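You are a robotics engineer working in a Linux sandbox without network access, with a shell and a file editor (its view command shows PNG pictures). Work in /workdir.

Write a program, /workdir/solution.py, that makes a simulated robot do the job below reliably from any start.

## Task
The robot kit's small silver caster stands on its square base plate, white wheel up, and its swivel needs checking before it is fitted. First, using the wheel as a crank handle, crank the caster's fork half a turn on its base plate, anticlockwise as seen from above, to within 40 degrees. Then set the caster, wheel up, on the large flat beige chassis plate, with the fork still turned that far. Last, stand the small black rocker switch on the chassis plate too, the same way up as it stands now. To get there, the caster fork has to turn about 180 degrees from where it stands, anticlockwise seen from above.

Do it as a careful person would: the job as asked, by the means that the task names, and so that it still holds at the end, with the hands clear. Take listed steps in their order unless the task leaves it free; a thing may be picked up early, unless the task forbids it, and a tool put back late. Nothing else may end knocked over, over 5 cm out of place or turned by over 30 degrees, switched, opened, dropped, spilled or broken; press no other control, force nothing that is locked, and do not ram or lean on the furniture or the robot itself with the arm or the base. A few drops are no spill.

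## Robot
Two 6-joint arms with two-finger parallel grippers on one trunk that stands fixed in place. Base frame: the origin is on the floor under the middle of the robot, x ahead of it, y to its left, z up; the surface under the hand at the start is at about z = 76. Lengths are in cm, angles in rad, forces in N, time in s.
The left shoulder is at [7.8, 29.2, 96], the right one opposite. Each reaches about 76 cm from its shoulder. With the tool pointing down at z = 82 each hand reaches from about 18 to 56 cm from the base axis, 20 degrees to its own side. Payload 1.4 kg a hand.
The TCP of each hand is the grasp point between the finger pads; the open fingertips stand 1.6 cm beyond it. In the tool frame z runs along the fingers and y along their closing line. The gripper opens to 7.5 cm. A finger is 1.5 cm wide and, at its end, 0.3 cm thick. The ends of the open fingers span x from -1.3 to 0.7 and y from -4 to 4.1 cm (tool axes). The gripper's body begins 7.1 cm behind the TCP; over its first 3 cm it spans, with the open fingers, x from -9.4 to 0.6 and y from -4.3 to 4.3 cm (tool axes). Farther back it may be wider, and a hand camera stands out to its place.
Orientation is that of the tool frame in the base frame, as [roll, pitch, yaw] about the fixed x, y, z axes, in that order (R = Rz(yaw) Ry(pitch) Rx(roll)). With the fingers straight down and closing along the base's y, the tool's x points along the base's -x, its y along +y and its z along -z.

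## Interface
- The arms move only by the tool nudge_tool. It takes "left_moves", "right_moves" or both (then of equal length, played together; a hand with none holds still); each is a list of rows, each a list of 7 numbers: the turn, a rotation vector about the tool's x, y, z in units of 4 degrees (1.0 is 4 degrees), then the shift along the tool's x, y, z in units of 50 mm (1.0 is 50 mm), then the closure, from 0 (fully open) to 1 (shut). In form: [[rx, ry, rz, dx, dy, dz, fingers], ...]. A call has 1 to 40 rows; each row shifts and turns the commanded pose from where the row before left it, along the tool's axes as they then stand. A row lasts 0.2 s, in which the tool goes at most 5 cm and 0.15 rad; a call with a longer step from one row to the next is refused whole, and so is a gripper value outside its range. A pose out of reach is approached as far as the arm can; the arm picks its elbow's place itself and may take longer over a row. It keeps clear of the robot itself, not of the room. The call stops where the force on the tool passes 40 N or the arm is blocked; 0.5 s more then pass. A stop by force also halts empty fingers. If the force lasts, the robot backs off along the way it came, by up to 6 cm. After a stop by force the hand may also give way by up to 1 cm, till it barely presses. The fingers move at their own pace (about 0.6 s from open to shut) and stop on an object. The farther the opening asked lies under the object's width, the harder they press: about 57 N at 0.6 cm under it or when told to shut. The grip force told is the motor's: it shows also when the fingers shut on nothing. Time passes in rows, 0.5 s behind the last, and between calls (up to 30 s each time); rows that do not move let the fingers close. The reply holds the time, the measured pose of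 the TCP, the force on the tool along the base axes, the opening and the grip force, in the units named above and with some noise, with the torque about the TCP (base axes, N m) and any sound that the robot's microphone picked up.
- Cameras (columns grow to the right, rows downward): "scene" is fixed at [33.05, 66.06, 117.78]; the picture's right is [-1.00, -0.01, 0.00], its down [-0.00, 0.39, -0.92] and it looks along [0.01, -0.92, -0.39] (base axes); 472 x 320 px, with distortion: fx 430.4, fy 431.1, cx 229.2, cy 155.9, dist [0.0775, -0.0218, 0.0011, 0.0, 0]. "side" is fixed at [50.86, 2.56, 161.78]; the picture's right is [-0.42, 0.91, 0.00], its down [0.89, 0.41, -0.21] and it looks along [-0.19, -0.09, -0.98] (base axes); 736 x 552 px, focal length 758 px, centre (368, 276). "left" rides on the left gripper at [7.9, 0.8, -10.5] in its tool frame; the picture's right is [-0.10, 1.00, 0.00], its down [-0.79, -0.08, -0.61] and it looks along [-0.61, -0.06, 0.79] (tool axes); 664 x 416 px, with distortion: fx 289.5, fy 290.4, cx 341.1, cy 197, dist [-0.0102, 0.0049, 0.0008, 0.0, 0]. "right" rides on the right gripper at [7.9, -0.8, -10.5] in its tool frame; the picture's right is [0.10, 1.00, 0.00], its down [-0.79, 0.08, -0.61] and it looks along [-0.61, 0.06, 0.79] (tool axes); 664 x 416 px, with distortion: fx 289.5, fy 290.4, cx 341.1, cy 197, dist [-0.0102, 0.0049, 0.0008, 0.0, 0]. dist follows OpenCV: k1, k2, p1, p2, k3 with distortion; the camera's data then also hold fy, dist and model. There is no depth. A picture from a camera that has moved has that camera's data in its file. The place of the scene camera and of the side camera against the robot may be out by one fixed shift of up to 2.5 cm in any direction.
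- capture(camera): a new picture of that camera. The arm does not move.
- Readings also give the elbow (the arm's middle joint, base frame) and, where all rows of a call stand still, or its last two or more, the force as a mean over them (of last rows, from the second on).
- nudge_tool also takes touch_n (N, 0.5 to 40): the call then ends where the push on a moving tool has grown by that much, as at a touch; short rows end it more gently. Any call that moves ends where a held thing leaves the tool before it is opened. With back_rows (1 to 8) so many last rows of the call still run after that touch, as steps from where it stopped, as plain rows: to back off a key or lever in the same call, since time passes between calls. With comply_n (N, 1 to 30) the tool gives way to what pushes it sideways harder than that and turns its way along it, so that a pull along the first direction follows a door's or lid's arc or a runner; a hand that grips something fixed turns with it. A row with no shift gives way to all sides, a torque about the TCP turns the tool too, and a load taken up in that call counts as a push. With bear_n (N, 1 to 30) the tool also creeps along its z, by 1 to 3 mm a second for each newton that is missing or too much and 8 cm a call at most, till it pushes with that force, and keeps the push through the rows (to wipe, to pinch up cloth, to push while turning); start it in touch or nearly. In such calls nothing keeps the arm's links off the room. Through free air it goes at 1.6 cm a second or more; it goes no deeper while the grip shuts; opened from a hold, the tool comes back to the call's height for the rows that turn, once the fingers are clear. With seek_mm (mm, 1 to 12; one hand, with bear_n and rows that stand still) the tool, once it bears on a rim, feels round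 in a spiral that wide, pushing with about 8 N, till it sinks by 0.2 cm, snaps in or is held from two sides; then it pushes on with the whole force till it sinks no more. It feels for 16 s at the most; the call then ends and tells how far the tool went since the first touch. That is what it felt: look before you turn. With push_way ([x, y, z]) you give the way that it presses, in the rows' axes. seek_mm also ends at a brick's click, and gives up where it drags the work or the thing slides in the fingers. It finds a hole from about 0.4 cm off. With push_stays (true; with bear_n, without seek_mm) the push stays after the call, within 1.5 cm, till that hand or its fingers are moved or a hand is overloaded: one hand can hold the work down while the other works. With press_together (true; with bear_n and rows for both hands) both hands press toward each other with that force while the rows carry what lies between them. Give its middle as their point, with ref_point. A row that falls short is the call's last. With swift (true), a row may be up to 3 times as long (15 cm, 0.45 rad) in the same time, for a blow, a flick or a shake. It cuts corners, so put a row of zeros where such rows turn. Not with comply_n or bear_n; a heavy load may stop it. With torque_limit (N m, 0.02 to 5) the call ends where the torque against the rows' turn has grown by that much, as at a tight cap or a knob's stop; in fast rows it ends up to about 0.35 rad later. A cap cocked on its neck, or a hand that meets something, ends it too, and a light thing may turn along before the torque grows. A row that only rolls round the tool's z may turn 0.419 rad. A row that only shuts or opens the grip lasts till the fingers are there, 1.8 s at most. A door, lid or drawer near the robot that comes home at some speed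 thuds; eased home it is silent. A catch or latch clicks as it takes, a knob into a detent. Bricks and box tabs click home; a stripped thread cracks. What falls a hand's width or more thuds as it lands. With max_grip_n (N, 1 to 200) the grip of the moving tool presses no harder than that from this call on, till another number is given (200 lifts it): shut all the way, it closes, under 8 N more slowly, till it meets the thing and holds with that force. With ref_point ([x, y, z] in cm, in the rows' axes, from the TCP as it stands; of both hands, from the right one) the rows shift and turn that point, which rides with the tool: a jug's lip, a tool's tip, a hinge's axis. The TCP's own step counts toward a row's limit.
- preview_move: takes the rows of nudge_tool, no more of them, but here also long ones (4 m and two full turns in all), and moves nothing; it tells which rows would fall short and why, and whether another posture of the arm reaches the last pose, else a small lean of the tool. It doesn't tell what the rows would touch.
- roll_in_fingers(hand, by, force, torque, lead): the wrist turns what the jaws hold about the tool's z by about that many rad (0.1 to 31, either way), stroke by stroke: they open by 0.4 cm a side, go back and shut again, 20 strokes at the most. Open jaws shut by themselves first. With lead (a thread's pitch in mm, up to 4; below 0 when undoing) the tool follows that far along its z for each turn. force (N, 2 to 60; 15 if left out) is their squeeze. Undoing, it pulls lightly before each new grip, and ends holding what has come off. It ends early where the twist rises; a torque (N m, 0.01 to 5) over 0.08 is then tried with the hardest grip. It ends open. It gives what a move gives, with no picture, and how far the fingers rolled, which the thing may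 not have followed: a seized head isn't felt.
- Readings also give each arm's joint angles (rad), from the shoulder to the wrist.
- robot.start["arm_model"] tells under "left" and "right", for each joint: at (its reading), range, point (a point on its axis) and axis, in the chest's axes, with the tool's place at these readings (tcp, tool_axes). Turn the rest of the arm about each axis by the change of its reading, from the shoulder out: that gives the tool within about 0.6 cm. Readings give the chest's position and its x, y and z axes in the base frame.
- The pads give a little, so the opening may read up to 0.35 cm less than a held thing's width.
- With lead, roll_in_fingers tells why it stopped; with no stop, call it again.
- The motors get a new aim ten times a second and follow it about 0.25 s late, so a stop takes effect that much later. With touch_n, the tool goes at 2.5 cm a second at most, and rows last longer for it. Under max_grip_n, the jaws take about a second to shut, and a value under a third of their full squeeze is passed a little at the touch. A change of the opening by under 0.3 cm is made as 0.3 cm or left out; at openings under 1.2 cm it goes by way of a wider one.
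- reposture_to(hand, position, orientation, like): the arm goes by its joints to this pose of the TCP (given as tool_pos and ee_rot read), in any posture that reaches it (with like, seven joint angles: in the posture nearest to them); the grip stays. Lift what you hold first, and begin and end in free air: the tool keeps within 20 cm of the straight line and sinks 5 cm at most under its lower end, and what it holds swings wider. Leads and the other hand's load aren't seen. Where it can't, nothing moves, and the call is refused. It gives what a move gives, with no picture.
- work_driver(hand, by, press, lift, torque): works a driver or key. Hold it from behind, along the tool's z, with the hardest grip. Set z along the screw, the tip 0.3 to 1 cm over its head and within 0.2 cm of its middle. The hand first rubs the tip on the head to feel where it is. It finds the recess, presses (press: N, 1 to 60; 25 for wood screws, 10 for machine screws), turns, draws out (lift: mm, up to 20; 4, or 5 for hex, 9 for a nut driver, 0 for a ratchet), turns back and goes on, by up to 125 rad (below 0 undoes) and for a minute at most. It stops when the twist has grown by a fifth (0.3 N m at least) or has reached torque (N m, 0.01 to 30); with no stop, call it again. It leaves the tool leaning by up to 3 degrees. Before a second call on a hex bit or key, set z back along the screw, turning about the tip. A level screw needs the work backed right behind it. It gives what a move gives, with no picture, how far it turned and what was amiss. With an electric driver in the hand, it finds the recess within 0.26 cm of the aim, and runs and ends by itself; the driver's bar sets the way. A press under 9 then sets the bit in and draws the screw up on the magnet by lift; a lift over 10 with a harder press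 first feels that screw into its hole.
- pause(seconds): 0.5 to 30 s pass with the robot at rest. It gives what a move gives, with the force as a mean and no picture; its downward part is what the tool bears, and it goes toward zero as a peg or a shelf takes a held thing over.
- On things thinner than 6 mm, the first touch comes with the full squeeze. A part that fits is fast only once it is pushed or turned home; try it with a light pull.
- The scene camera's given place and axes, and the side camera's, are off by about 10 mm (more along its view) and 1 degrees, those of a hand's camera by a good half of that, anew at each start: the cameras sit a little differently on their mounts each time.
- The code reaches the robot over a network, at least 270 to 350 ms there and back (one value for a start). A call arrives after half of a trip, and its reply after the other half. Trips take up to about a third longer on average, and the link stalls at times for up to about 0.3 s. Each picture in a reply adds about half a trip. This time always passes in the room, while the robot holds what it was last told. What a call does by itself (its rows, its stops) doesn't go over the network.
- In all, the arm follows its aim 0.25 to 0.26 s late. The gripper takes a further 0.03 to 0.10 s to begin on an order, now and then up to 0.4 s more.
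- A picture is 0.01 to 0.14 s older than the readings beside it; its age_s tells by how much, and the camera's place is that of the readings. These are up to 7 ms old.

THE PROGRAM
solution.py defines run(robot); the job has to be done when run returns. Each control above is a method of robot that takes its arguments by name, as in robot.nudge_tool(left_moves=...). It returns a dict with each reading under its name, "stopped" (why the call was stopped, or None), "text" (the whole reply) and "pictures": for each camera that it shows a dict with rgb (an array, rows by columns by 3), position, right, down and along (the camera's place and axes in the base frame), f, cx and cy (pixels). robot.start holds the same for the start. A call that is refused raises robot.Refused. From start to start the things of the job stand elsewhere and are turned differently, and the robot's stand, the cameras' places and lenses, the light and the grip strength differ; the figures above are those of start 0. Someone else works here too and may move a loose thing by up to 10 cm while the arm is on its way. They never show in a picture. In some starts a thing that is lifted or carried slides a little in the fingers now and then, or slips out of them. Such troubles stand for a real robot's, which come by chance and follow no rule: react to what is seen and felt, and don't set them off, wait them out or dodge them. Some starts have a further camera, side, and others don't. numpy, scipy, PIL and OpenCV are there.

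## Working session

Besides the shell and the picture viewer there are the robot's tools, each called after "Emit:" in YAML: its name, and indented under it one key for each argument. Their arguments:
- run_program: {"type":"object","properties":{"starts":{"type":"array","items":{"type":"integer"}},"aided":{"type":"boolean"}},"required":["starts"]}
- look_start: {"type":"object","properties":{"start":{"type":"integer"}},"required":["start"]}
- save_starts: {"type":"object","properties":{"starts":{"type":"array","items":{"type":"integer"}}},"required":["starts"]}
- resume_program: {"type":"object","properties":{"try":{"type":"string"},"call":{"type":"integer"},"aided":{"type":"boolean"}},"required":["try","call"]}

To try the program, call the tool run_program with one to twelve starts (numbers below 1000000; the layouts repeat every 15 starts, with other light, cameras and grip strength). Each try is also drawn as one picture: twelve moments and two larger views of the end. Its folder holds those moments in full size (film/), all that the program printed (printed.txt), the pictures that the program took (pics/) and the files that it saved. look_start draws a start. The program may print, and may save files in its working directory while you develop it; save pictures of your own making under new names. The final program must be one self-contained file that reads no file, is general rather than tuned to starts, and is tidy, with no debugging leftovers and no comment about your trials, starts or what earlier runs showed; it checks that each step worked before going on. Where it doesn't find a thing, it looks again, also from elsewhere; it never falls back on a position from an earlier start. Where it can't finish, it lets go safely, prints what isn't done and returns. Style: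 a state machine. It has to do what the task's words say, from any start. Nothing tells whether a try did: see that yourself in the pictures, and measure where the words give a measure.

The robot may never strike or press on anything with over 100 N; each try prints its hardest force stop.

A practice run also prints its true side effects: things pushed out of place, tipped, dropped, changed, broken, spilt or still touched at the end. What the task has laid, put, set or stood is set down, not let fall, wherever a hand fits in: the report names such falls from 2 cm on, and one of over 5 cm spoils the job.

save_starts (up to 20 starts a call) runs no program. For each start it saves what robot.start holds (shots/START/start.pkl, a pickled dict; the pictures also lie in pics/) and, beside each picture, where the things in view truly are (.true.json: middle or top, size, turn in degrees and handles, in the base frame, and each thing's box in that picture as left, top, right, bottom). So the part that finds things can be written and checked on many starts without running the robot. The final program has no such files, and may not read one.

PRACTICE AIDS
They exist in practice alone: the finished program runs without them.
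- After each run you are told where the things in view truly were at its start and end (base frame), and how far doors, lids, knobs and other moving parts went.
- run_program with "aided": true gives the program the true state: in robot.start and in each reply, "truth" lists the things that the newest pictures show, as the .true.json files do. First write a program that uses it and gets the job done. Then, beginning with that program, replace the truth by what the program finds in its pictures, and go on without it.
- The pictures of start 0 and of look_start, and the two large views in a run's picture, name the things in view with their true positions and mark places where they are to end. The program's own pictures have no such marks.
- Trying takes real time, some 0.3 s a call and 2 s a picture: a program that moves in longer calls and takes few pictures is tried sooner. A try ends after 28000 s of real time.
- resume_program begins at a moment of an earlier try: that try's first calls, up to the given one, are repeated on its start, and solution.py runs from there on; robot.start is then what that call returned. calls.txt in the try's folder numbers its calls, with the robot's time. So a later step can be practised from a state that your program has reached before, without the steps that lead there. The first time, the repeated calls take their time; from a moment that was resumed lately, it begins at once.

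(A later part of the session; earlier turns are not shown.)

```bash
cd /workdir; cat src/a_head.py src/b_view.py
```

```text
"""Crank a caster's fork half a turn, then set the caster and a rocker switch on the chassis plate.

Lengths are in cm, angles in rad and forces in N, in the robot's base frame. Everything is found
with the two hand cameras; the job itself is the state machine in class Job.
"""
from collections import namedtuple
from enum import Enum, auto
from functools import cached_property
from itertools import combinations, product

import cv2
import numpy as np
from scipy.optimize import least_squares
from scipy.spatial.transform import Rotation

BENCH_Z = 76.0
PLATE_Z = BENCH_Z + 0.3
FULL_GAP = 7.5


def wrap(angle, period=2 * np.pi):
    """The equivalent of an angle that lies nearest to zero."""
    return (angle + period / 2) % period - period / 2


def ramp(value, zero, one):
    return np.clip((value - zero) / (one - zero), 0, 1)


def heading(angle):
    return np.array([np.cos(angle), np.sin(angle)])


def turn_z(angle):
    c, s = np.cos(angle), np.sin(angle)
    return np.array([[c, -s, 0], [s, c, 0], [0, 0, 1]])


def box(xs, ys, zs):
    return np.array(list(product(xs, ys, zs)), float)


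def ring(radius, count=16):
    return radius * heading(np.arange(count) * 2 * np.pi / count).T


def prism(outline, zs):
    return np.array([(x, y, z) for x, y in outline for z in zs])


# ---------------------------------------------------------------- pictures

FOREIGN, LIGHTNESS, WOOD, BEIGE = range(4)   # the channels of View.colours
FINGER_APEX = np.array([0.68, 0.15, 1.5])   # the tip's corner nearest the camera, y from the pad
FINGER_SECTIONS = [box((-0.5, 0.7), (0, 0.3), (1.6,)),
                   box((-2.5, 1.0), (0, 1.15), (-2.5,)),
                   box((-6.0, 1.1), (0, 2.6), (-6.3,))]
GRIPPER_BODY = box((-9.4, 1.0), (-6.5, 6.5), (-6.0, -9.5))


class View:
    """A hand camera's picture, with the pose of the hand that took it."""

    def __init__(self, picture, tcp, axes, gap, mount):
        self.rgb = picture["rgb"]
        self.height, self.width = self.rgb.shape[:2]
        self.focal = np.array([picture["f"], picture.get("fy", picture["f"])])
        self.centre = np.array([picture["cx"], picture["cy"]])
        self.dist = np.array(picture.get("dist", np.zeros(5)), float)
        self.tcp, self.axes, self.gap = tcp, axes, gap
        self.origin = tcp + axes @ mount[0]
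        self.camera_axes = axes @ mount[1]
        self.clear = self._clear_of_gripper()

    @cached_property
    def colours(self):
        """Per pixel: how foreign it is to bench and plate (0 to 1), its lightness, how much it
        looks like the bench's wood and how much like the plate."""
        rgb = self.rgb.astype(np.float32)
        red, green, blue = np.moveaxis(np.log(rgb + 20), -1, 0)
        chroma, warmth = rgb[..., 0] - rgb[..., 2], red - blue
        foreign = np.minimum(ramp(chroma / self._background(chroma), 0.75, 0.2),
                             ramp(warmth / self._background(100 * warmth) * 100, 0.95, 0.65))
        wood = ramp(red - green, 0.22, 0.32) * ramp(green - blue, 0.02, 0.12)
        wood_green = np.average(green, weights=wood * self.clear + 1e-6)
        beige = (1 - wood) * ramp(green - wood_green, 0.15, 0.4) * ramp(warmth, 0.15, 0.3)
        return np.dstack([foreign, green, wood, beige]).astype(np.float32)

    def _background(self, image):
        typical = max(np.percentile(image[self.clear > 0], 75), 10)
        filled = np.clip(np.where(self.clear, image, typical), 0.5 * typical, 255).astype(np.uint8)
        return cv2.resize(cv2.medianBlur(filled[::4, ::4].copy(), 51), (self.width, self.height))

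    def _distort(self, xy):
        k1, k2, p1, p2, k3 = self.dist
        x, y = xy[..., 0], xy[..., 1]
        r2 = np.minimum(x * x + y * y, 2.5)
        gain = 1 + r2 * (k1 + r2 * (k2 + r2 * k3))
        return np.stack([x * gain + 2 * p1 * x * y + p2 * (r2 + 2 * x * x),
                         y * gain + 2 * p2 * x * y + p1 * (r2 + 2 * y * y)], -1)

    def project(self, points):
        local = (points - self.origin) @ self.camera_axes
        return self.centre + self.focal * self._distort(local[..., :2] / np.maximum(local[..., 2:], 0.5))

    def rays(self, pixels):
        seen = (np.asarray(pixels, float) - self.centre) / self.focal
        xy = seen
        for _ in range(3):
            xy = xy + seen - self._distort(xy)
        return np.insert(xy, 2, 1.0, axis=-1) @ self.camera_axes.T

    def sample(self, image, points):
        """An image's values at a grid of points, and which of the points are in sight."""
        u, v = np.moveaxis(self.project(points).astype(np.float32), -1, 0)
        in_sight = cv2.remap(self.clear, u, v, cv2.INTER_NEAREST) > 0
        return cv2.remap(image, u, v, cv2.INTER_LINEAR, borderMode=cv2.BORDER_REPLICATE), in_sight

    def _clear_of_gripper(self):
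        solids = [GRIPPER_BODY]
        for side, (upper, lower) in product((-1, 1), zip(FINGER_SECTIONS, FINGER_SECTIONS[1:])):
            solids.append((np.vstack([upper, lower]) + (0, self.gap / 2, 0)) * (1, side, 1))
        clear = np.ones((self.height, self.width), np.uint8)
        for solid in solids:
            outline = cv2.convexHull(self.project(self.tcp + solid @ self.axes.T).round().astype(np.int32))
            cv2.fillConvexPoly(clear, outline, 0)
        return cv2.erode(clear, np.ones((7, 7), np.uint8))


def on_level(origin, rays, z):
    """Where rays from the origin meet the level z."""
    return origin + rays * (z - origin[..., 2:]) / np.minimum(rays[..., 2:], -1e-3)


def given_mount(picture, tcp, axes):
    """The camera's place and axes in the tool frame, as the robot tells them."""
    camera_axes = np.column_stack([picture[key] for key in ("right", "down", "along")])
    return axes.T @ (picture["position"] - tcp), axes.T @ camera_axes


def find_apex(brightness, guess, reach=36):
    """The pixel of a dark fingertip that points up into a lighter background."""
    corner = np.round(guess).astype(int) - reach
    patch = brightness[corner[1]:corner[1] + 3 * reach, corner[0]:corner[0] + 2 * reach]
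    level = (np.percentile(patch[-12:], 15) + np.percentile(patch[:reach], 25)) / 2
    dark = cv2.resize(patch.astype(np.float32), None, fx=4, fy=4) < level
    labels = cv2.connectedComponents(dark.astype(np.uint8))[1]
    rows, columns = np.nonzero(labels == np.bincount(labels[-1], dark[-1]).argmax())
    return corner + np.array([columns[rows < rows.min() + 8].mean() + 0.5, rows.min()]) / 4 - 0.5


def mount_shift(views):
    """How far the camera sits off its given place (tool frame), from the fingertips; None if unsure."""
    view = views[0]
    brightness = np.max([v.rgb[..., 0] for v in views], axis=0)
    tips = np.array([view.tcp + view.axes @ ((FINGER_APEX + (0, view.gap / 2, 0)) * (1, side, 1))
                     for side in (-1, 1)])
    rays = view.rays([find_apex(brightness, pixel) for pixel in view.project(tips)])
    sides = np.column_stack([-rays[0], rays[1]])
    depths = np.linalg.lstsq(sides, tips[1] - tips[0], rcond=None)[0]
    misfit = np.linalg.norm(sides @ depths - (tips[1] - tips[0]))
    shift = view.axes.T @ (tips.mean(0) - view.origin - depths @ rays / 2)
    return shift if misfit < 0.2 and np.linalg.norm(shift) < 2.0 else None


def hand_skew(views):
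    """The rotation from the hand's read axes to its true ones, found by making the views agree
    on the bench's grain; None if unsure. Each view's place is allowed to be a little off."""
    sift = cv2.SIFT_create(contrastThreshold=0.015)
    features = [sift.detectAndCompute(cv2.cvtColor(v.rgb, cv2.COLOR_RGB2GRAY), v.clear) for v in views]
    pairs, rays = [], []
    for i, j in combinations([k for k, found in enumerate(features) if len(found[0]) > 1], 2):
        for best, second in cv2.BFMatcher().knnMatch(features[i][1], features[j][1], k=2):
            if best.distance < 0.75 * second.distance:
                pairs.append((i, j))
                rays.append([views[i].rays(features[i][0][best.queryIdx].pt),
                             views[j].rays(features[j][0][best.trainIdx].pt)])
    if len(pairs) < 60:
        return None
    pairs, rays = np.array(pairs), np.array(rays)
    tcps, origins = np.array([v.tcp for v in views]), np.array([v.origin for v in views])

    def gaps(x):
        skew = Rotation.from_rotvec(x[:3]).as_matrix()
        cameras = (tcps + (origins - tcps) @ skew.T + 0.5 * x[3:].reshape(-1, 3))[pairs]
        spots = on_level(cameras, rays @ skew.T, BENCH_Z + 0.1)
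        distance = np.linalg.norm(spots - cameras, axis=-1).mean(1, keepdims=True)
        return (spots[:, 0] - spots[:, 1])[:, :2] * (30 / distance) ** 2

    x = np.zeros(3 + 3 * len(views))
    for scale in np.repeat((1.5, 0.5, 0.2, 0.1), 2):
        weights = 1 / (1 + (np.linalg.norm(gaps(x), axis=1, keepdims=True) / scale) ** 2)
        weights *= 50 / np.linalg.norm(weights)
        x = least_squares(lambda y: np.append(gaps(y) * weights, y[3:]), x).x
    agreeing = np.sum(np.linalg.norm(gaps(x), axis=1) < 0.3)
    return Rotation.from_rotvec(x[:3]).as_matrix() if agreeing > 40 and np.linalg.norm(x[:3]) < 0.17 else None
```

```bash
cd /workdir; cat src/c_find.py src/d_arm.py
```

```text
# ---------------------------------------------------------------- finding things

MAP_STEP = 0.25
MAP_XY = np.stack(np.meshgrid(np.arange(24, 80, MAP_STEP), np.arange(-42, 42, MAP_STEP)), -1)

Sighting = namedtuple("Sighting", "pos angles misfit")   # pos is the middle of the thing's foot
PlatePose = namedtuple("PlatePose", "xy yaw")


def mirrored(half_outline):
    return np.array(half_outline + [(x, -y) for x, y in reversed(half_outline)], float)


class Caster:
    """The caster's shape. Its angles are the wheel's bearing from the pivot and the base's yaw."""
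    name = "caster"
    radius, height, detail = 2.7, 3.2, 10
    TRAIL, AXLE_HEIGHT = 1.5, 2.0
    BASE = mirrored([(-1.68, 1.45), (-1.57, 1.72), (-1.3, 1.83), (-0.75, 1.8), (-0.25, 1.65),
                     (0.25, 1.65), (0.75, 1.8), (1.3, 1.83), (1.57, 1.72), (1.68, 1.45)])
    HOLES = [prism(ring(0.2, 8) + corner, (0.1,)) for corner in product((-1.18, 1.18), (-1.38, 1.38))]
    SWIVEL = np.vstack([prism(ring(1.45), (0.2,)), prism(ring(1.15), (0.65,))])
    WHEEL = np.vstack([prism(ring(1.2), (-0.4, 0.4)),
                       prism(ring(1.1), (-0.78, 0.78))])[:, (0, 2, 1)] + (TRAIL, 0, AXLE_HEIGHT)
    CHEEK = np.array([(-0.7, 0.9, 0.7), (0.7, 0.9, 0.7), (1.8, 0.9, 1.85), (1.7, 0.9, 2.25), (1.3, 0.9, 2.3)])
    trial_angles = np.radians(list(product(range(0, 360, 30), range(0, 180, 30))))

    @classmethod
    def parts(cls, angles, to_camera):
        """Points, whether they are a convex solid's, and the shades to paint, from back to front."""
        fork, base = turn_z(angles[0]), turn_z(angles[1])
        near = np.array([1, np.copysign(1, to_camera @ fork[:, 1]), 1])
        return ([(prism(cls.BASE, (z,)) @ base.T, False, (1, 0)) for z in (0.03, 0.13)]
                + [(hole @ base.T, True, (0.15, 0)) for hole in cls.HOLES]
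                + [(cls.SWIVEL, True, (0.9, 0)),
                   (cls.CHEEK * near * (1, -1, 1) @ fork.T, True, (0.8, 0)),
                   (cls.WHEEL @ fork.T, True, (1, 1)),
                   (cls.CHEEK * near @ fork.T, True, (0.4, 0))])


class Switch:
    """The rocker switch's shape. Its one angle is the bearing of its long side."""
    name = "switch"
    radius, height, detail = 1.1, 1.65, 20
    SOLIDS = [box((-0.62, 0.62), (-0.41, 0.41), (0.47, 1.25)),
              box((-0.77, 0.77), (-0.52, 0.52), (1.25, 1.4)),
              box((-0.55, 0.55), (-0.35, 0.35), (1.4, 1.6))]
    trial_angles = np.radians(np.arange(0, 180, 30))[:, None]

    @classmethod
    def parts(cls, angles, to_camera):
        return [(solid @ turn_z(angles[0]).T, True, (1, 0)) for solid in cls.SOLIDS]


def descend(residuals, x, steps, rounds=12):
    """Gauss-Newton with fixed difference steps, for residuals that come from painted shapes."""
    current = residuals(x)
    for _ in range(rounds):
        slopes = np.column_stack([(residuals(x + step) - residuals(x - step)) / 2 for step in np.diag(steps)])
        change = np.clip(np.linalg.lstsq(slopes, -current, rcond=None)[0], -6, 6) * steps
        trials = [(residuals(x + gain * change), x + gain * change) for gain in (0.5, 1, 2)]
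        better, moved = min(trials, key=lambda trial: trial[0] @ trial[0])
        if better @ better > 0.998 * (current @ current):
            break
        current, x = better, moved
    return x, current


class Patch:
    """The piece of a view round one spot, to which a thing's painted shape is compared."""
    OVERSAMPLE = 3

    def __init__(self, view, shape, pos, level, slack):
        self.view, self.shape, self.pos, self.level = view, shape, pos, level
        middle = self.pos + (0, 0, shape.height / 2)
        per_cm = view.focal[0] / max((middle - view.origin) @ view.camera_axes[:, 2], 5.0)
        self.zoom = min(shape.detail / per_cm, 2.0)
        self.per_cm = per_cm * self.zoom
        self.size = 2 * int((1.35 * shape.radius + 0.3 + slack) * self.per_cm)
        self.corner = view.project(middle) - self.size / 2 / self.zoom
        warp = np.column_stack([np.eye(2) / self.zoom, self.corner])
        flags = cv2.INTER_LINEAR | cv2.WARP_INVERSE_MAP
        colours = cv2.GaussianBlur(view.colours, (0, 0), 0.45 / min(self.zoom, 1))
        colours = cv2.warpAffine(colours, warp, (self.size,) * 2, flags=flags, borderMode=cv2.BORDER_REPLICATE)
        self.clear = cv2.warpAffine(view.clear, warp, (self.size,) * 2, flags=flags).astype(np.float32)
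        self.foreign, self.lightness = colours[..., FOREIGN], colours[..., LIGHTNESS]

    def paint(self, pos, angles):
        """Two pictures of the thing at this pose: its foreignness and its wheel."""
        parts = self.shape.parts(angles, self.view.origin - pos)
        pixels = (self.view.project(pos + np.vstack([part[0] for part in parts])) - self.corner) * self.zoom
        pixels = np.round(((pixels + 0.5) * self.OVERSAMPLE - 0.5) * 16).astype(np.int32)
        canvas = np.zeros((self.size * self.OVERSAMPLE,) * 2 + (2,), np.uint8)
        for points, convex, shades in parts:
            outline, pixels = pixels[:len(points)], pixels[len(points):]
            cv2.fillPoly(canvas, [cv2.convexHull(outline) if convex else outline],
                         [255.0 * shade for shade in shades], shift=4)
        small = cv2.resize(canvas, (self.size,) * 2, interpolation=cv2.INTER_AREA).astype(np.float32) / 255
        return cv2.split(cv2.GaussianBlur(small, (0, 0), 0.8 * max(self.zoom, 1)))

    def residuals(self, x):
        """Outline, then lightness (bench, body and wheel each at a level of its own), then height."""
        body, wheel = self.paint(x[:3], x[3:])
        layers = np.stack([np.ones_like(body), body, wheel], -1).reshape(-1, 3) * self.clear.reshape(-1, 1)
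        lightness = (self.lightness * self.clear).ravel()
        levels = np.linalg.solve(layers.T @ layers + np.eye(3), layers.T @ lightness + (lightness.mean(), 0, 0))
        return np.concatenate([((body - self.foreign) * self.clear).ravel(),
                               0.7 * (layers @ levels - lightness), [4 * (x[2] - self.level)]])

    def slide(self, angles):
        """The pose at these angles whose outline fits best."""
        body, _ = self.paint(self.pos, angles)
        shifts = cv2.filter2D(self.clear, -1, body * body, borderType=cv2.BORDER_CONSTANT) \
            - 2 * cv2.filter2D(self.foreign * self.clear, -1, body, borderType=cv2.BORDER_CONSTANT)
        shift = np.array(cv2.minMaxLoc(shifts)[2]) - self.size // 2
        middle = self.pos + (0, 0, self.shape.height / 2)
        ray = self.view.rays(self.view.project(middle) + shift / self.zoom)
        return np.array([*on_level(self.view.origin, ray, middle[2])[:2], self.pos[2], *angles])

    def refine(self, x):
        steps = np.array([0.5] * 3 + [0.6 / self.shape.radius] * (len(x) - 3)) / self.per_cm
        return descend(self.residuals, x, steps)

    def misfit(self, x):
        """What is wrong or hidden in and near the painted thing, as a share of its area."""
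        body, _ = self.paint(x[:3], x[3:])
        close = cv2.dilate((body > 0.3).astype(np.uint8), np.ones((3, 3)), iterations=int(0.6 * self.per_cm))
        wrong = np.sum(((body - self.foreign) * self.clear * close) ** 2)
        return (wrong + 0.4 * np.sum((body * (1 - self.clear)) ** 2) + 1) / (np.sum(body ** 2) + 1)


def fit_shape(view, shape, spot):
    """The pose near a spot in which the shape best explains the view."""
    patch = Patch(view, shape, spot, spot[2], slack=1.3)
    starts = sorted(map(patch.slide, shape.trial_angles), key=lambda x: np.sum(patch.residuals(x) ** 2))
    x, _ = min(map(patch.refine, starts[:5]), key=lambda fit: fit[1] @ fit[1])
    x, _ = Patch(view, shape, x[:3], spot[2], slack=0.3).refine(x)
    return Sighting(x[:3], x[3:], Patch(view, shape, x[:3], spot[2], slack=0.3).misfit(x))


def top_view(views, z):
    """The views' colours laid out from above at level z, and how well each place is seen (0 to 1)."""
    points = np.insert(MAP_XY, 2, z, axis=-1)
    total, weight = 0.0, 0.0
    for view in views:
        colours, in_sight = view.sample(view.colours, points)
        steepness = (view.origin[2] - z) / np.linalg.norm(points - view.origin, axis=-1)
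        trust = in_sight * ramp(steepness, 0.15, 0.7) ** 2
        total, weight = total + colours * trust[..., None], weight + trust
    return (total / (weight[..., None] + 1e-6)).astype(np.float32), np.minimum(4 * weight, 1).astype(np.float32)


def blob_map(views, shape, level):
    """How much each place of the map looks like a lone thing of the shape's size."""
    spread = np.ones((2 * int(0.8 / MAP_STEP) + 1,) * 2) if len(views) > 1 else np.ones((1, 1))
    total, weight = 0.0, 0.3
    for view in views:
        colours, seen = top_view([view], level + shape.height / 2)
        inner, outer = (cv2.GaussianBlur(colours[..., FOREIGN] * (seen > 0), (0, 0), size / MAP_STEP)
                        for size in (0.45 * shape.radius, shape.radius + 0.8))
        seen = cv2.erode(np.sqrt(seen), spread)
        total, weight = total + cv2.dilate(inner - 1.5 * outer, spread) * seen, weight + seen
    return cv2.GaussianBlur(total / weight, (0, 0), 0.4 / MAP_STEP)


def sight(view, shape, pos):
    """The share of the room round a thing that a view shows."""
    points = pos + prism(np.vstack([ring(shape.radius + 0.5), ring(shape.radius / 2)]), (0, shape.height))
    return view.sample(view.clear, points[None])[1].mean()


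def find_thing(views, shape, level, allowed, tries):
    """Fit a shape to the likeliest blobs in the allowed part of the map; the best sighting or None."""
    score = blob_map(views, shape, level) * allowed
    sightings = []
    while len(sightings) < tries and score.max() > 0.02 and all(s.misfit > 0.08 for s in sightings):
        spot = np.append(MAP_XY[np.unravel_index(score.argmax(), score.shape)], level)
        score[np.linalg.norm(MAP_XY - spot[:2], axis=-1) < shape.radius + 1.0] = 0
        best_views = sorted(views, key=lambda v: np.linalg.norm(v.origin - spot) / (0.01 + sight(v, shape, spot) ** 4))
        fits = sorted((fit_shape(view, shape, spot) for view in best_views[:3]), key=lambda fit: fit.misfit)
        sightings.append(fits[0]._replace(misfit=np.mean([fit.misfit for fit in fits[:2]])))
    FIND_LOG.append([s.misfit for s in sightings])
    return min(sightings, key=lambda sighting: sighting.misfit, default=None)

FIND_LOG = []


PLATE_OUTLINE = mirrored([(-10.3, 0.0), (-10.0, 2.8), (-9.3, 5.0), (-8.3, 6.6), (-6.9, 7.3), (-6.9, 4.85),
                          (9.3, 4.85), (9.9, 3.4), (10.3, 0.0)])
PLATE_HOLES = [ring(0.95) + (-7.35, 0)] + [
    box((u - du, u + du), (side * v - dv, side * v + dv), (0,))[(0, 1, 3, 2), :2]
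    for u, v, du, dv in ((0.27, 0, 0.7, 0.5), (-2.5, 2.15, 1.0, 0.33), (-2.5, 2.15, 0.35, 0.68),
                         (4.15, 1.83, 0.18, 0.62), (-9.1, 0, 0.13, 3.1))
    for side in (-1, 1)]


def plate_template(yaw):
    """A map of the plate about its middle: 1 on it, -1 in its holes and in a band round it."""
    half = int(14 / MAP_STEP)
    template = np.zeros((2 * half + 1,) * 2, np.uint8)
    for outline, shade in [(PLATE_OUTLINE, 1)] + [(hole, 0) for hole in PLATE_HOLES]:
        pixels = (outline @ turn_z(yaw)[:2, :2].T / MAP_STEP + half) * 16
        cv2.fillPoly(template, [pixels.round().astype(np.int32)], shade, shift=4)
    band = cv2.distanceTransform(1 - template, cv2.DIST_L2, 3) < 2.0 / MAP_STEP
    return 2 * template.astype(np.float32) - band


def find_plate(views, expected=None):
    """The plate's pose, or None. If it is known to be near somewhere, that settles close calls."""
    colours, seen = top_view(views, PLATE_Z)
    evidence = (colours[..., BEIGE] - colours[..., WOOD]) * seen

    def best_at(yaw):
        template = plate_template(yaw)
        score = cv2.filter2D(evidence, -1, template, borderType=cv2.BORDER_CONSTANT) / np.abs(template).sum()
        if expected is not None:
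            moved = np.linalg.norm(MAP_XY - expected.xy, axis=-1) + 5 * abs(wrap(yaw - expected.yaw))
            score = score - 0.02 * ramp(moved, 0.5, 4.0)
        cell = np.unravel_index(score.argmax(), score.shape)
        return score[cell], yaw, cell

    _, yaw, _ = max(best_at(yaw) for yaw in np.radians(np.arange(0, 360, 5)))
    score, yaw, cell = max(best_at(yaw + turn) for turn in np.radians(np.arange(-4, 5)))
    area = np.abs(plate_template(yaw))
    in_sight = cv2.filter2D(seen, -1, area / area.sum(), borderType=cv2.BORDER_CONSTANT)[cell]
    PLATE_LOG.append((score, in_sight))
    return PlatePose(MAP_XY[cell], yaw) if in_sight > 0.25 and score > 0.55 * in_sight else None

PLATE_LOG = []

# ---------------------------------------------------------------- arms

class Setback(Exception):
    """A step did not work out. With lost, the bench has to be surveyed before going on."""

    def __init__(self, reason, lost=False):
        super().__init__(reason)
        self.lost = lost


class Pose(namedtuple("Pose", "pos yaw lean")):
    """A hand pose with a level closing line. At yaw 0 the fingers close along y and lean towards +x.
    The fields may be arrays that broadcast together."""

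    @property
    def axes(self):
        yaw, lean = np.broadcast_arrays(self.yaw, self.lean)
        cy, sy, cl, sl = np.cos(yaw), np.sin(yaw), np.cos(lean), np.sin(lean)
        return np.moveaxis(np.array([[-cl * cy, -sy, sl * cy], [-cl * sy, cy, sl * sy], [-sl, 0 * cl, -cl]]),
                           (0, 1), (-2, -1))

    def raised(self, rise):
        """Drawn back along the fingers until it is that much higher."""
        return self._replace(pos=self.pos - self.axes[..., 2] * rise / np.cos(self.lean))

    def towards(self, other, share):
        return Pose(*(a + share * (b - a) for a, b in zip(self, other)))

    def turned(self, angle, pivot):
        return Pose(pivot + turn_z(angle) @ (self.pos - pivot), self.yaw + angle, self.lean)


class Arm:
    """One arm with its gripper and camera. The joints are soft, so the pose asked of the robot
    (the aim) leads the wanted pose by whatever the readings show to be needed."""
    MAX_STRETCH, MAX_ROLL = 50.0, 1.85
    TRAVEL_Z = 88.0

    def __init__(self, robot, side):
        self.robot, self.side, self.reading = robot, side, robot.start
        self.sign = 1 if side == "left" else -1
        self.base = np.array([6.0, 30.0 * self.sign, 96.0])
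        self.skew, self.mount = np.eye(3), None
        self.closure = 1 - self.gap / FULL_GAP
        self._aim_at_reading()

    @property
    def pos(self):
        return np.array(self.reading[self.side + "_tool_pos"], float)

    @property
    def axes(self):
        return self.skew @ Rotation.from_euler("xyz", self.reading[self.side + "_ee_rot"]).as_matrix()

    @property
    def gap(self):
        return self.reading[self.side + "_finger_gap"]

    @property
    def upward_force(self):
        return self.reading.get(self.side + "_mean force", self.reading[self.side + "_wrist_force"])[2]

    def strain(self, pose, slack=0.0):
        """How hard a pose is for the arm: 0 when easy, infinite when out of reach."""
        x, y, z = np.moveaxis(self.skew.T @ pose.axes, -1, 0)
        wrist = pose.pos - 4.4 * x - 16.6 * z - self.base
        out = wrist * (1, 1, 0) / np.linalg.norm(wrist[..., :2], axis=-1, keepdims=True)
        across = np.cross((0, 0, 1), out)
        link = z - across * np.sum(across * z, -1, keepdims=True)
        stretch = np.linalg.norm(wrist - 7.4 * link / np.linalg.norm(link, axis=-1, keepdims=True) - 2 * out, axis=-1)
        roll = np.abs(np.arctan2(np.sum(across * x, -1), np.sum(across * y, -1)))
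        cost = ramp(stretch, 43, self.MAX_STRETCH) ** 2 + 0.5 * ramp(roll, 1.4, self.MAX_ROLL)
        return np.where((stretch < self.MAX_STRETCH + slack) & (roll < self.MAX_ROLL + 0.15 * slack), cost, np.inf)

    # -- pictures

    def capture(self):
        """A picture with the readings that belong to it."""
        picture = self.robot.capture(camera=self.side)["pictures"][self.side]
        return picture, self.pos, self.skew.T @ self.axes, self.gap

    def view(self, shot=None):
        picture, tcp, read_axes, gap = shot or self.capture()
        return View(picture, tcp, self.skew @ read_axes, gap, self.mount or given_mount(picture, tcp, read_axes))

    def calibrate(self, shots):
        """Learn the camera's true place on the hand and the hand's true tilt from a survey."""
        shift = mount_shift([self.view(shot) for shot in shots])
        if shift is None:
            raise Setback(f"the {self.side} fingertips are not clear in the pictures", lost=True)
        place, camera_axes = given_mount(*shots[0][:3])
        self.mount = (place + shift, camera_axes)
        skew = hand_skew([self.view(shot) for shot in shots])
        if skew is not None:
            self.skew = skew

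    # -- moves

    def _aim_at_reading(self):
        axes = self.axes
        yaw = np.arctan2(-axes[0, 1], axes[1, 1])
        self.pose = Pose(self.pos, yaw, np.arctan2(axes[:2, 2] @ heading(yaw), -axes[2, 2]))
        self.aim_pos, self.aim_axes, self.lead = self.pos, self.skew.T @ axes, np.zeros(3)

    def follow(self, poses, speed=3.0, rest=0, **options):
        """Pass through the poses at so many cm a row, then stand still for some rows."""
        rows = []
        for self.pose in poses:
            shift = self.pose.pos + self.lead - self.aim_pos
            turn = Rotation.from_matrix(self.aim_axes.T @ self.skew.T @ self.pose.axes).as_rotvec()
            count = int(max(np.linalg.norm(shift) / speed, np.linalg.norm(turn) / 0.11)) + 1
            for _ in range(count):
                rows.append([*np.degrees(turn / count) / 4, *self.aim_axes.T @ shift / count / 5, self.closure])
                self.aim_axes = self.aim_axes @ Rotation.from_rotvec(turn / count).as_matrix()
            self.aim_pos = self.aim_pos + shift
        rows = np.array(rows + [[0] * 6 + [self.closure]] * rest, float).tolist()
        for first in range(0, len(rows), 40):
            try:
                self.reading = self.robot.nudge_tool(**{self.side + "_moves": rows[first:first + 40]}, **options)
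                trouble = self.reading["stopped"]
            except self.robot.Refused as refusal:
                trouble = f"refused: {refusal}"
            if trouble:
                self._aim_at_reading()
                raise Setback(f"{self.side} arm {trouble}")

    def path_to(self, pose, stride):
        turn = np.hypot(pose.yaw - self.pose.yaw, pose.lean - self.pose.lean)
        count = int((np.linalg.norm(pose.pos - self.pose.pos) + 6 * turn) / stride) + 1
        return [self.pose.towards(pose, step / count) for step in range(1, count + 1)]

    def travel(self, pose):
        """Go to a pose by way of free air, without minding the last centimetre."""
        self.lead = np.zeros(3)
        up, over = (p.raised(max(self.TRAVEL_Z - p.pos[2], 0)) for p in (self.pose, pose))
        self.follow([up] + [up.towards(over, share) for share in np.linspace(0, 1, 9)[1:]] + [pose])

    def _correct(self, correction):
        self.lead = np.clip(self.lead + correction, -3.0, 3.0)

    def steer(self, pose, tolerance, stride=1.5):
        """Go to a pose in short legs, making up for the arm's lag after each."""
        for leg in self.path_to(pose, stride):
            self._correct(0.7 * (self.pose.pos - self.pos))
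            self.follow([leg], speed=1.0)
        for _ in range(12):
            error = pose.pos - self.pos
            distance = np.linalg.norm(error)
            if distance < tolerance:
                return
            self._correct(error * max(0.8, 0.25 / distance))
            self.follow([pose], speed=1.0)
        if np.linalg.norm(pose.pos - self.pos) > tolerance + 0.4:
            raise Setback(f"the {self.side} hand does not get to its place")

    def fingers(self, gap, **options):
        self.closure = 1 - gap / FULL_GAP
        self.follow([], rest=1, **options)

    def lower(self, expected_z):
        """Lower what the hand holds until the hand stops sinking and the force on it grows."""
        history = []
        while self.pos[2] > expected_z - 1.3 and len(history) < 30:
            near = self.pos[2] < expected_z + 1.2
            if not near:
                self._correct(0.5 * (self.pose.pos - self.pos) * (1, 1, 0))
            self.follow([self.pose._replace(pos=self.pose.pos - (0, 0, 0.35 if near else 0.6))], speed=0.4, rest=3)
            history.append((self.pos[2], self.upward_force))
            if len(history) > 3:
                sunk, grown = np.subtract(history[-1], history[-4]) * (-1, 1)
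                if near and sunk < 0.45 and grown > 1.5:
                    return True
                if sunk < 0.45 and self.upward_force - history[0][1] > 14:
                    break
        return False

    def press(self):
        """Bear lightly on what the hand holds."""
        before = self.upward_force
        for depth in (1.2, 0.4, 0.4, 0.4, 0.4):
            self.follow([self.pose._replace(pos=self.pose.pos - (0, 0, depth))], speed=0.4, rest=3)
            if self.upward_force > max(before, 0) + 4.5:
                break

    def relax(self):
        """Stop pushing: aim at the place where the hand is."""
        self.pose, self.lead = self.pose._replace(pos=self.pos), np.zeros(3)
        self.follow([self.pose], speed=0.5)

    def park(self):
        parked = Pose(np.array([32.0, 40.0 * self.sign, 96.0]), 0.0, 0.0)
        if np.linalg.norm(self.pos - parked.pos) > 4:
            self.travel(parked)
```

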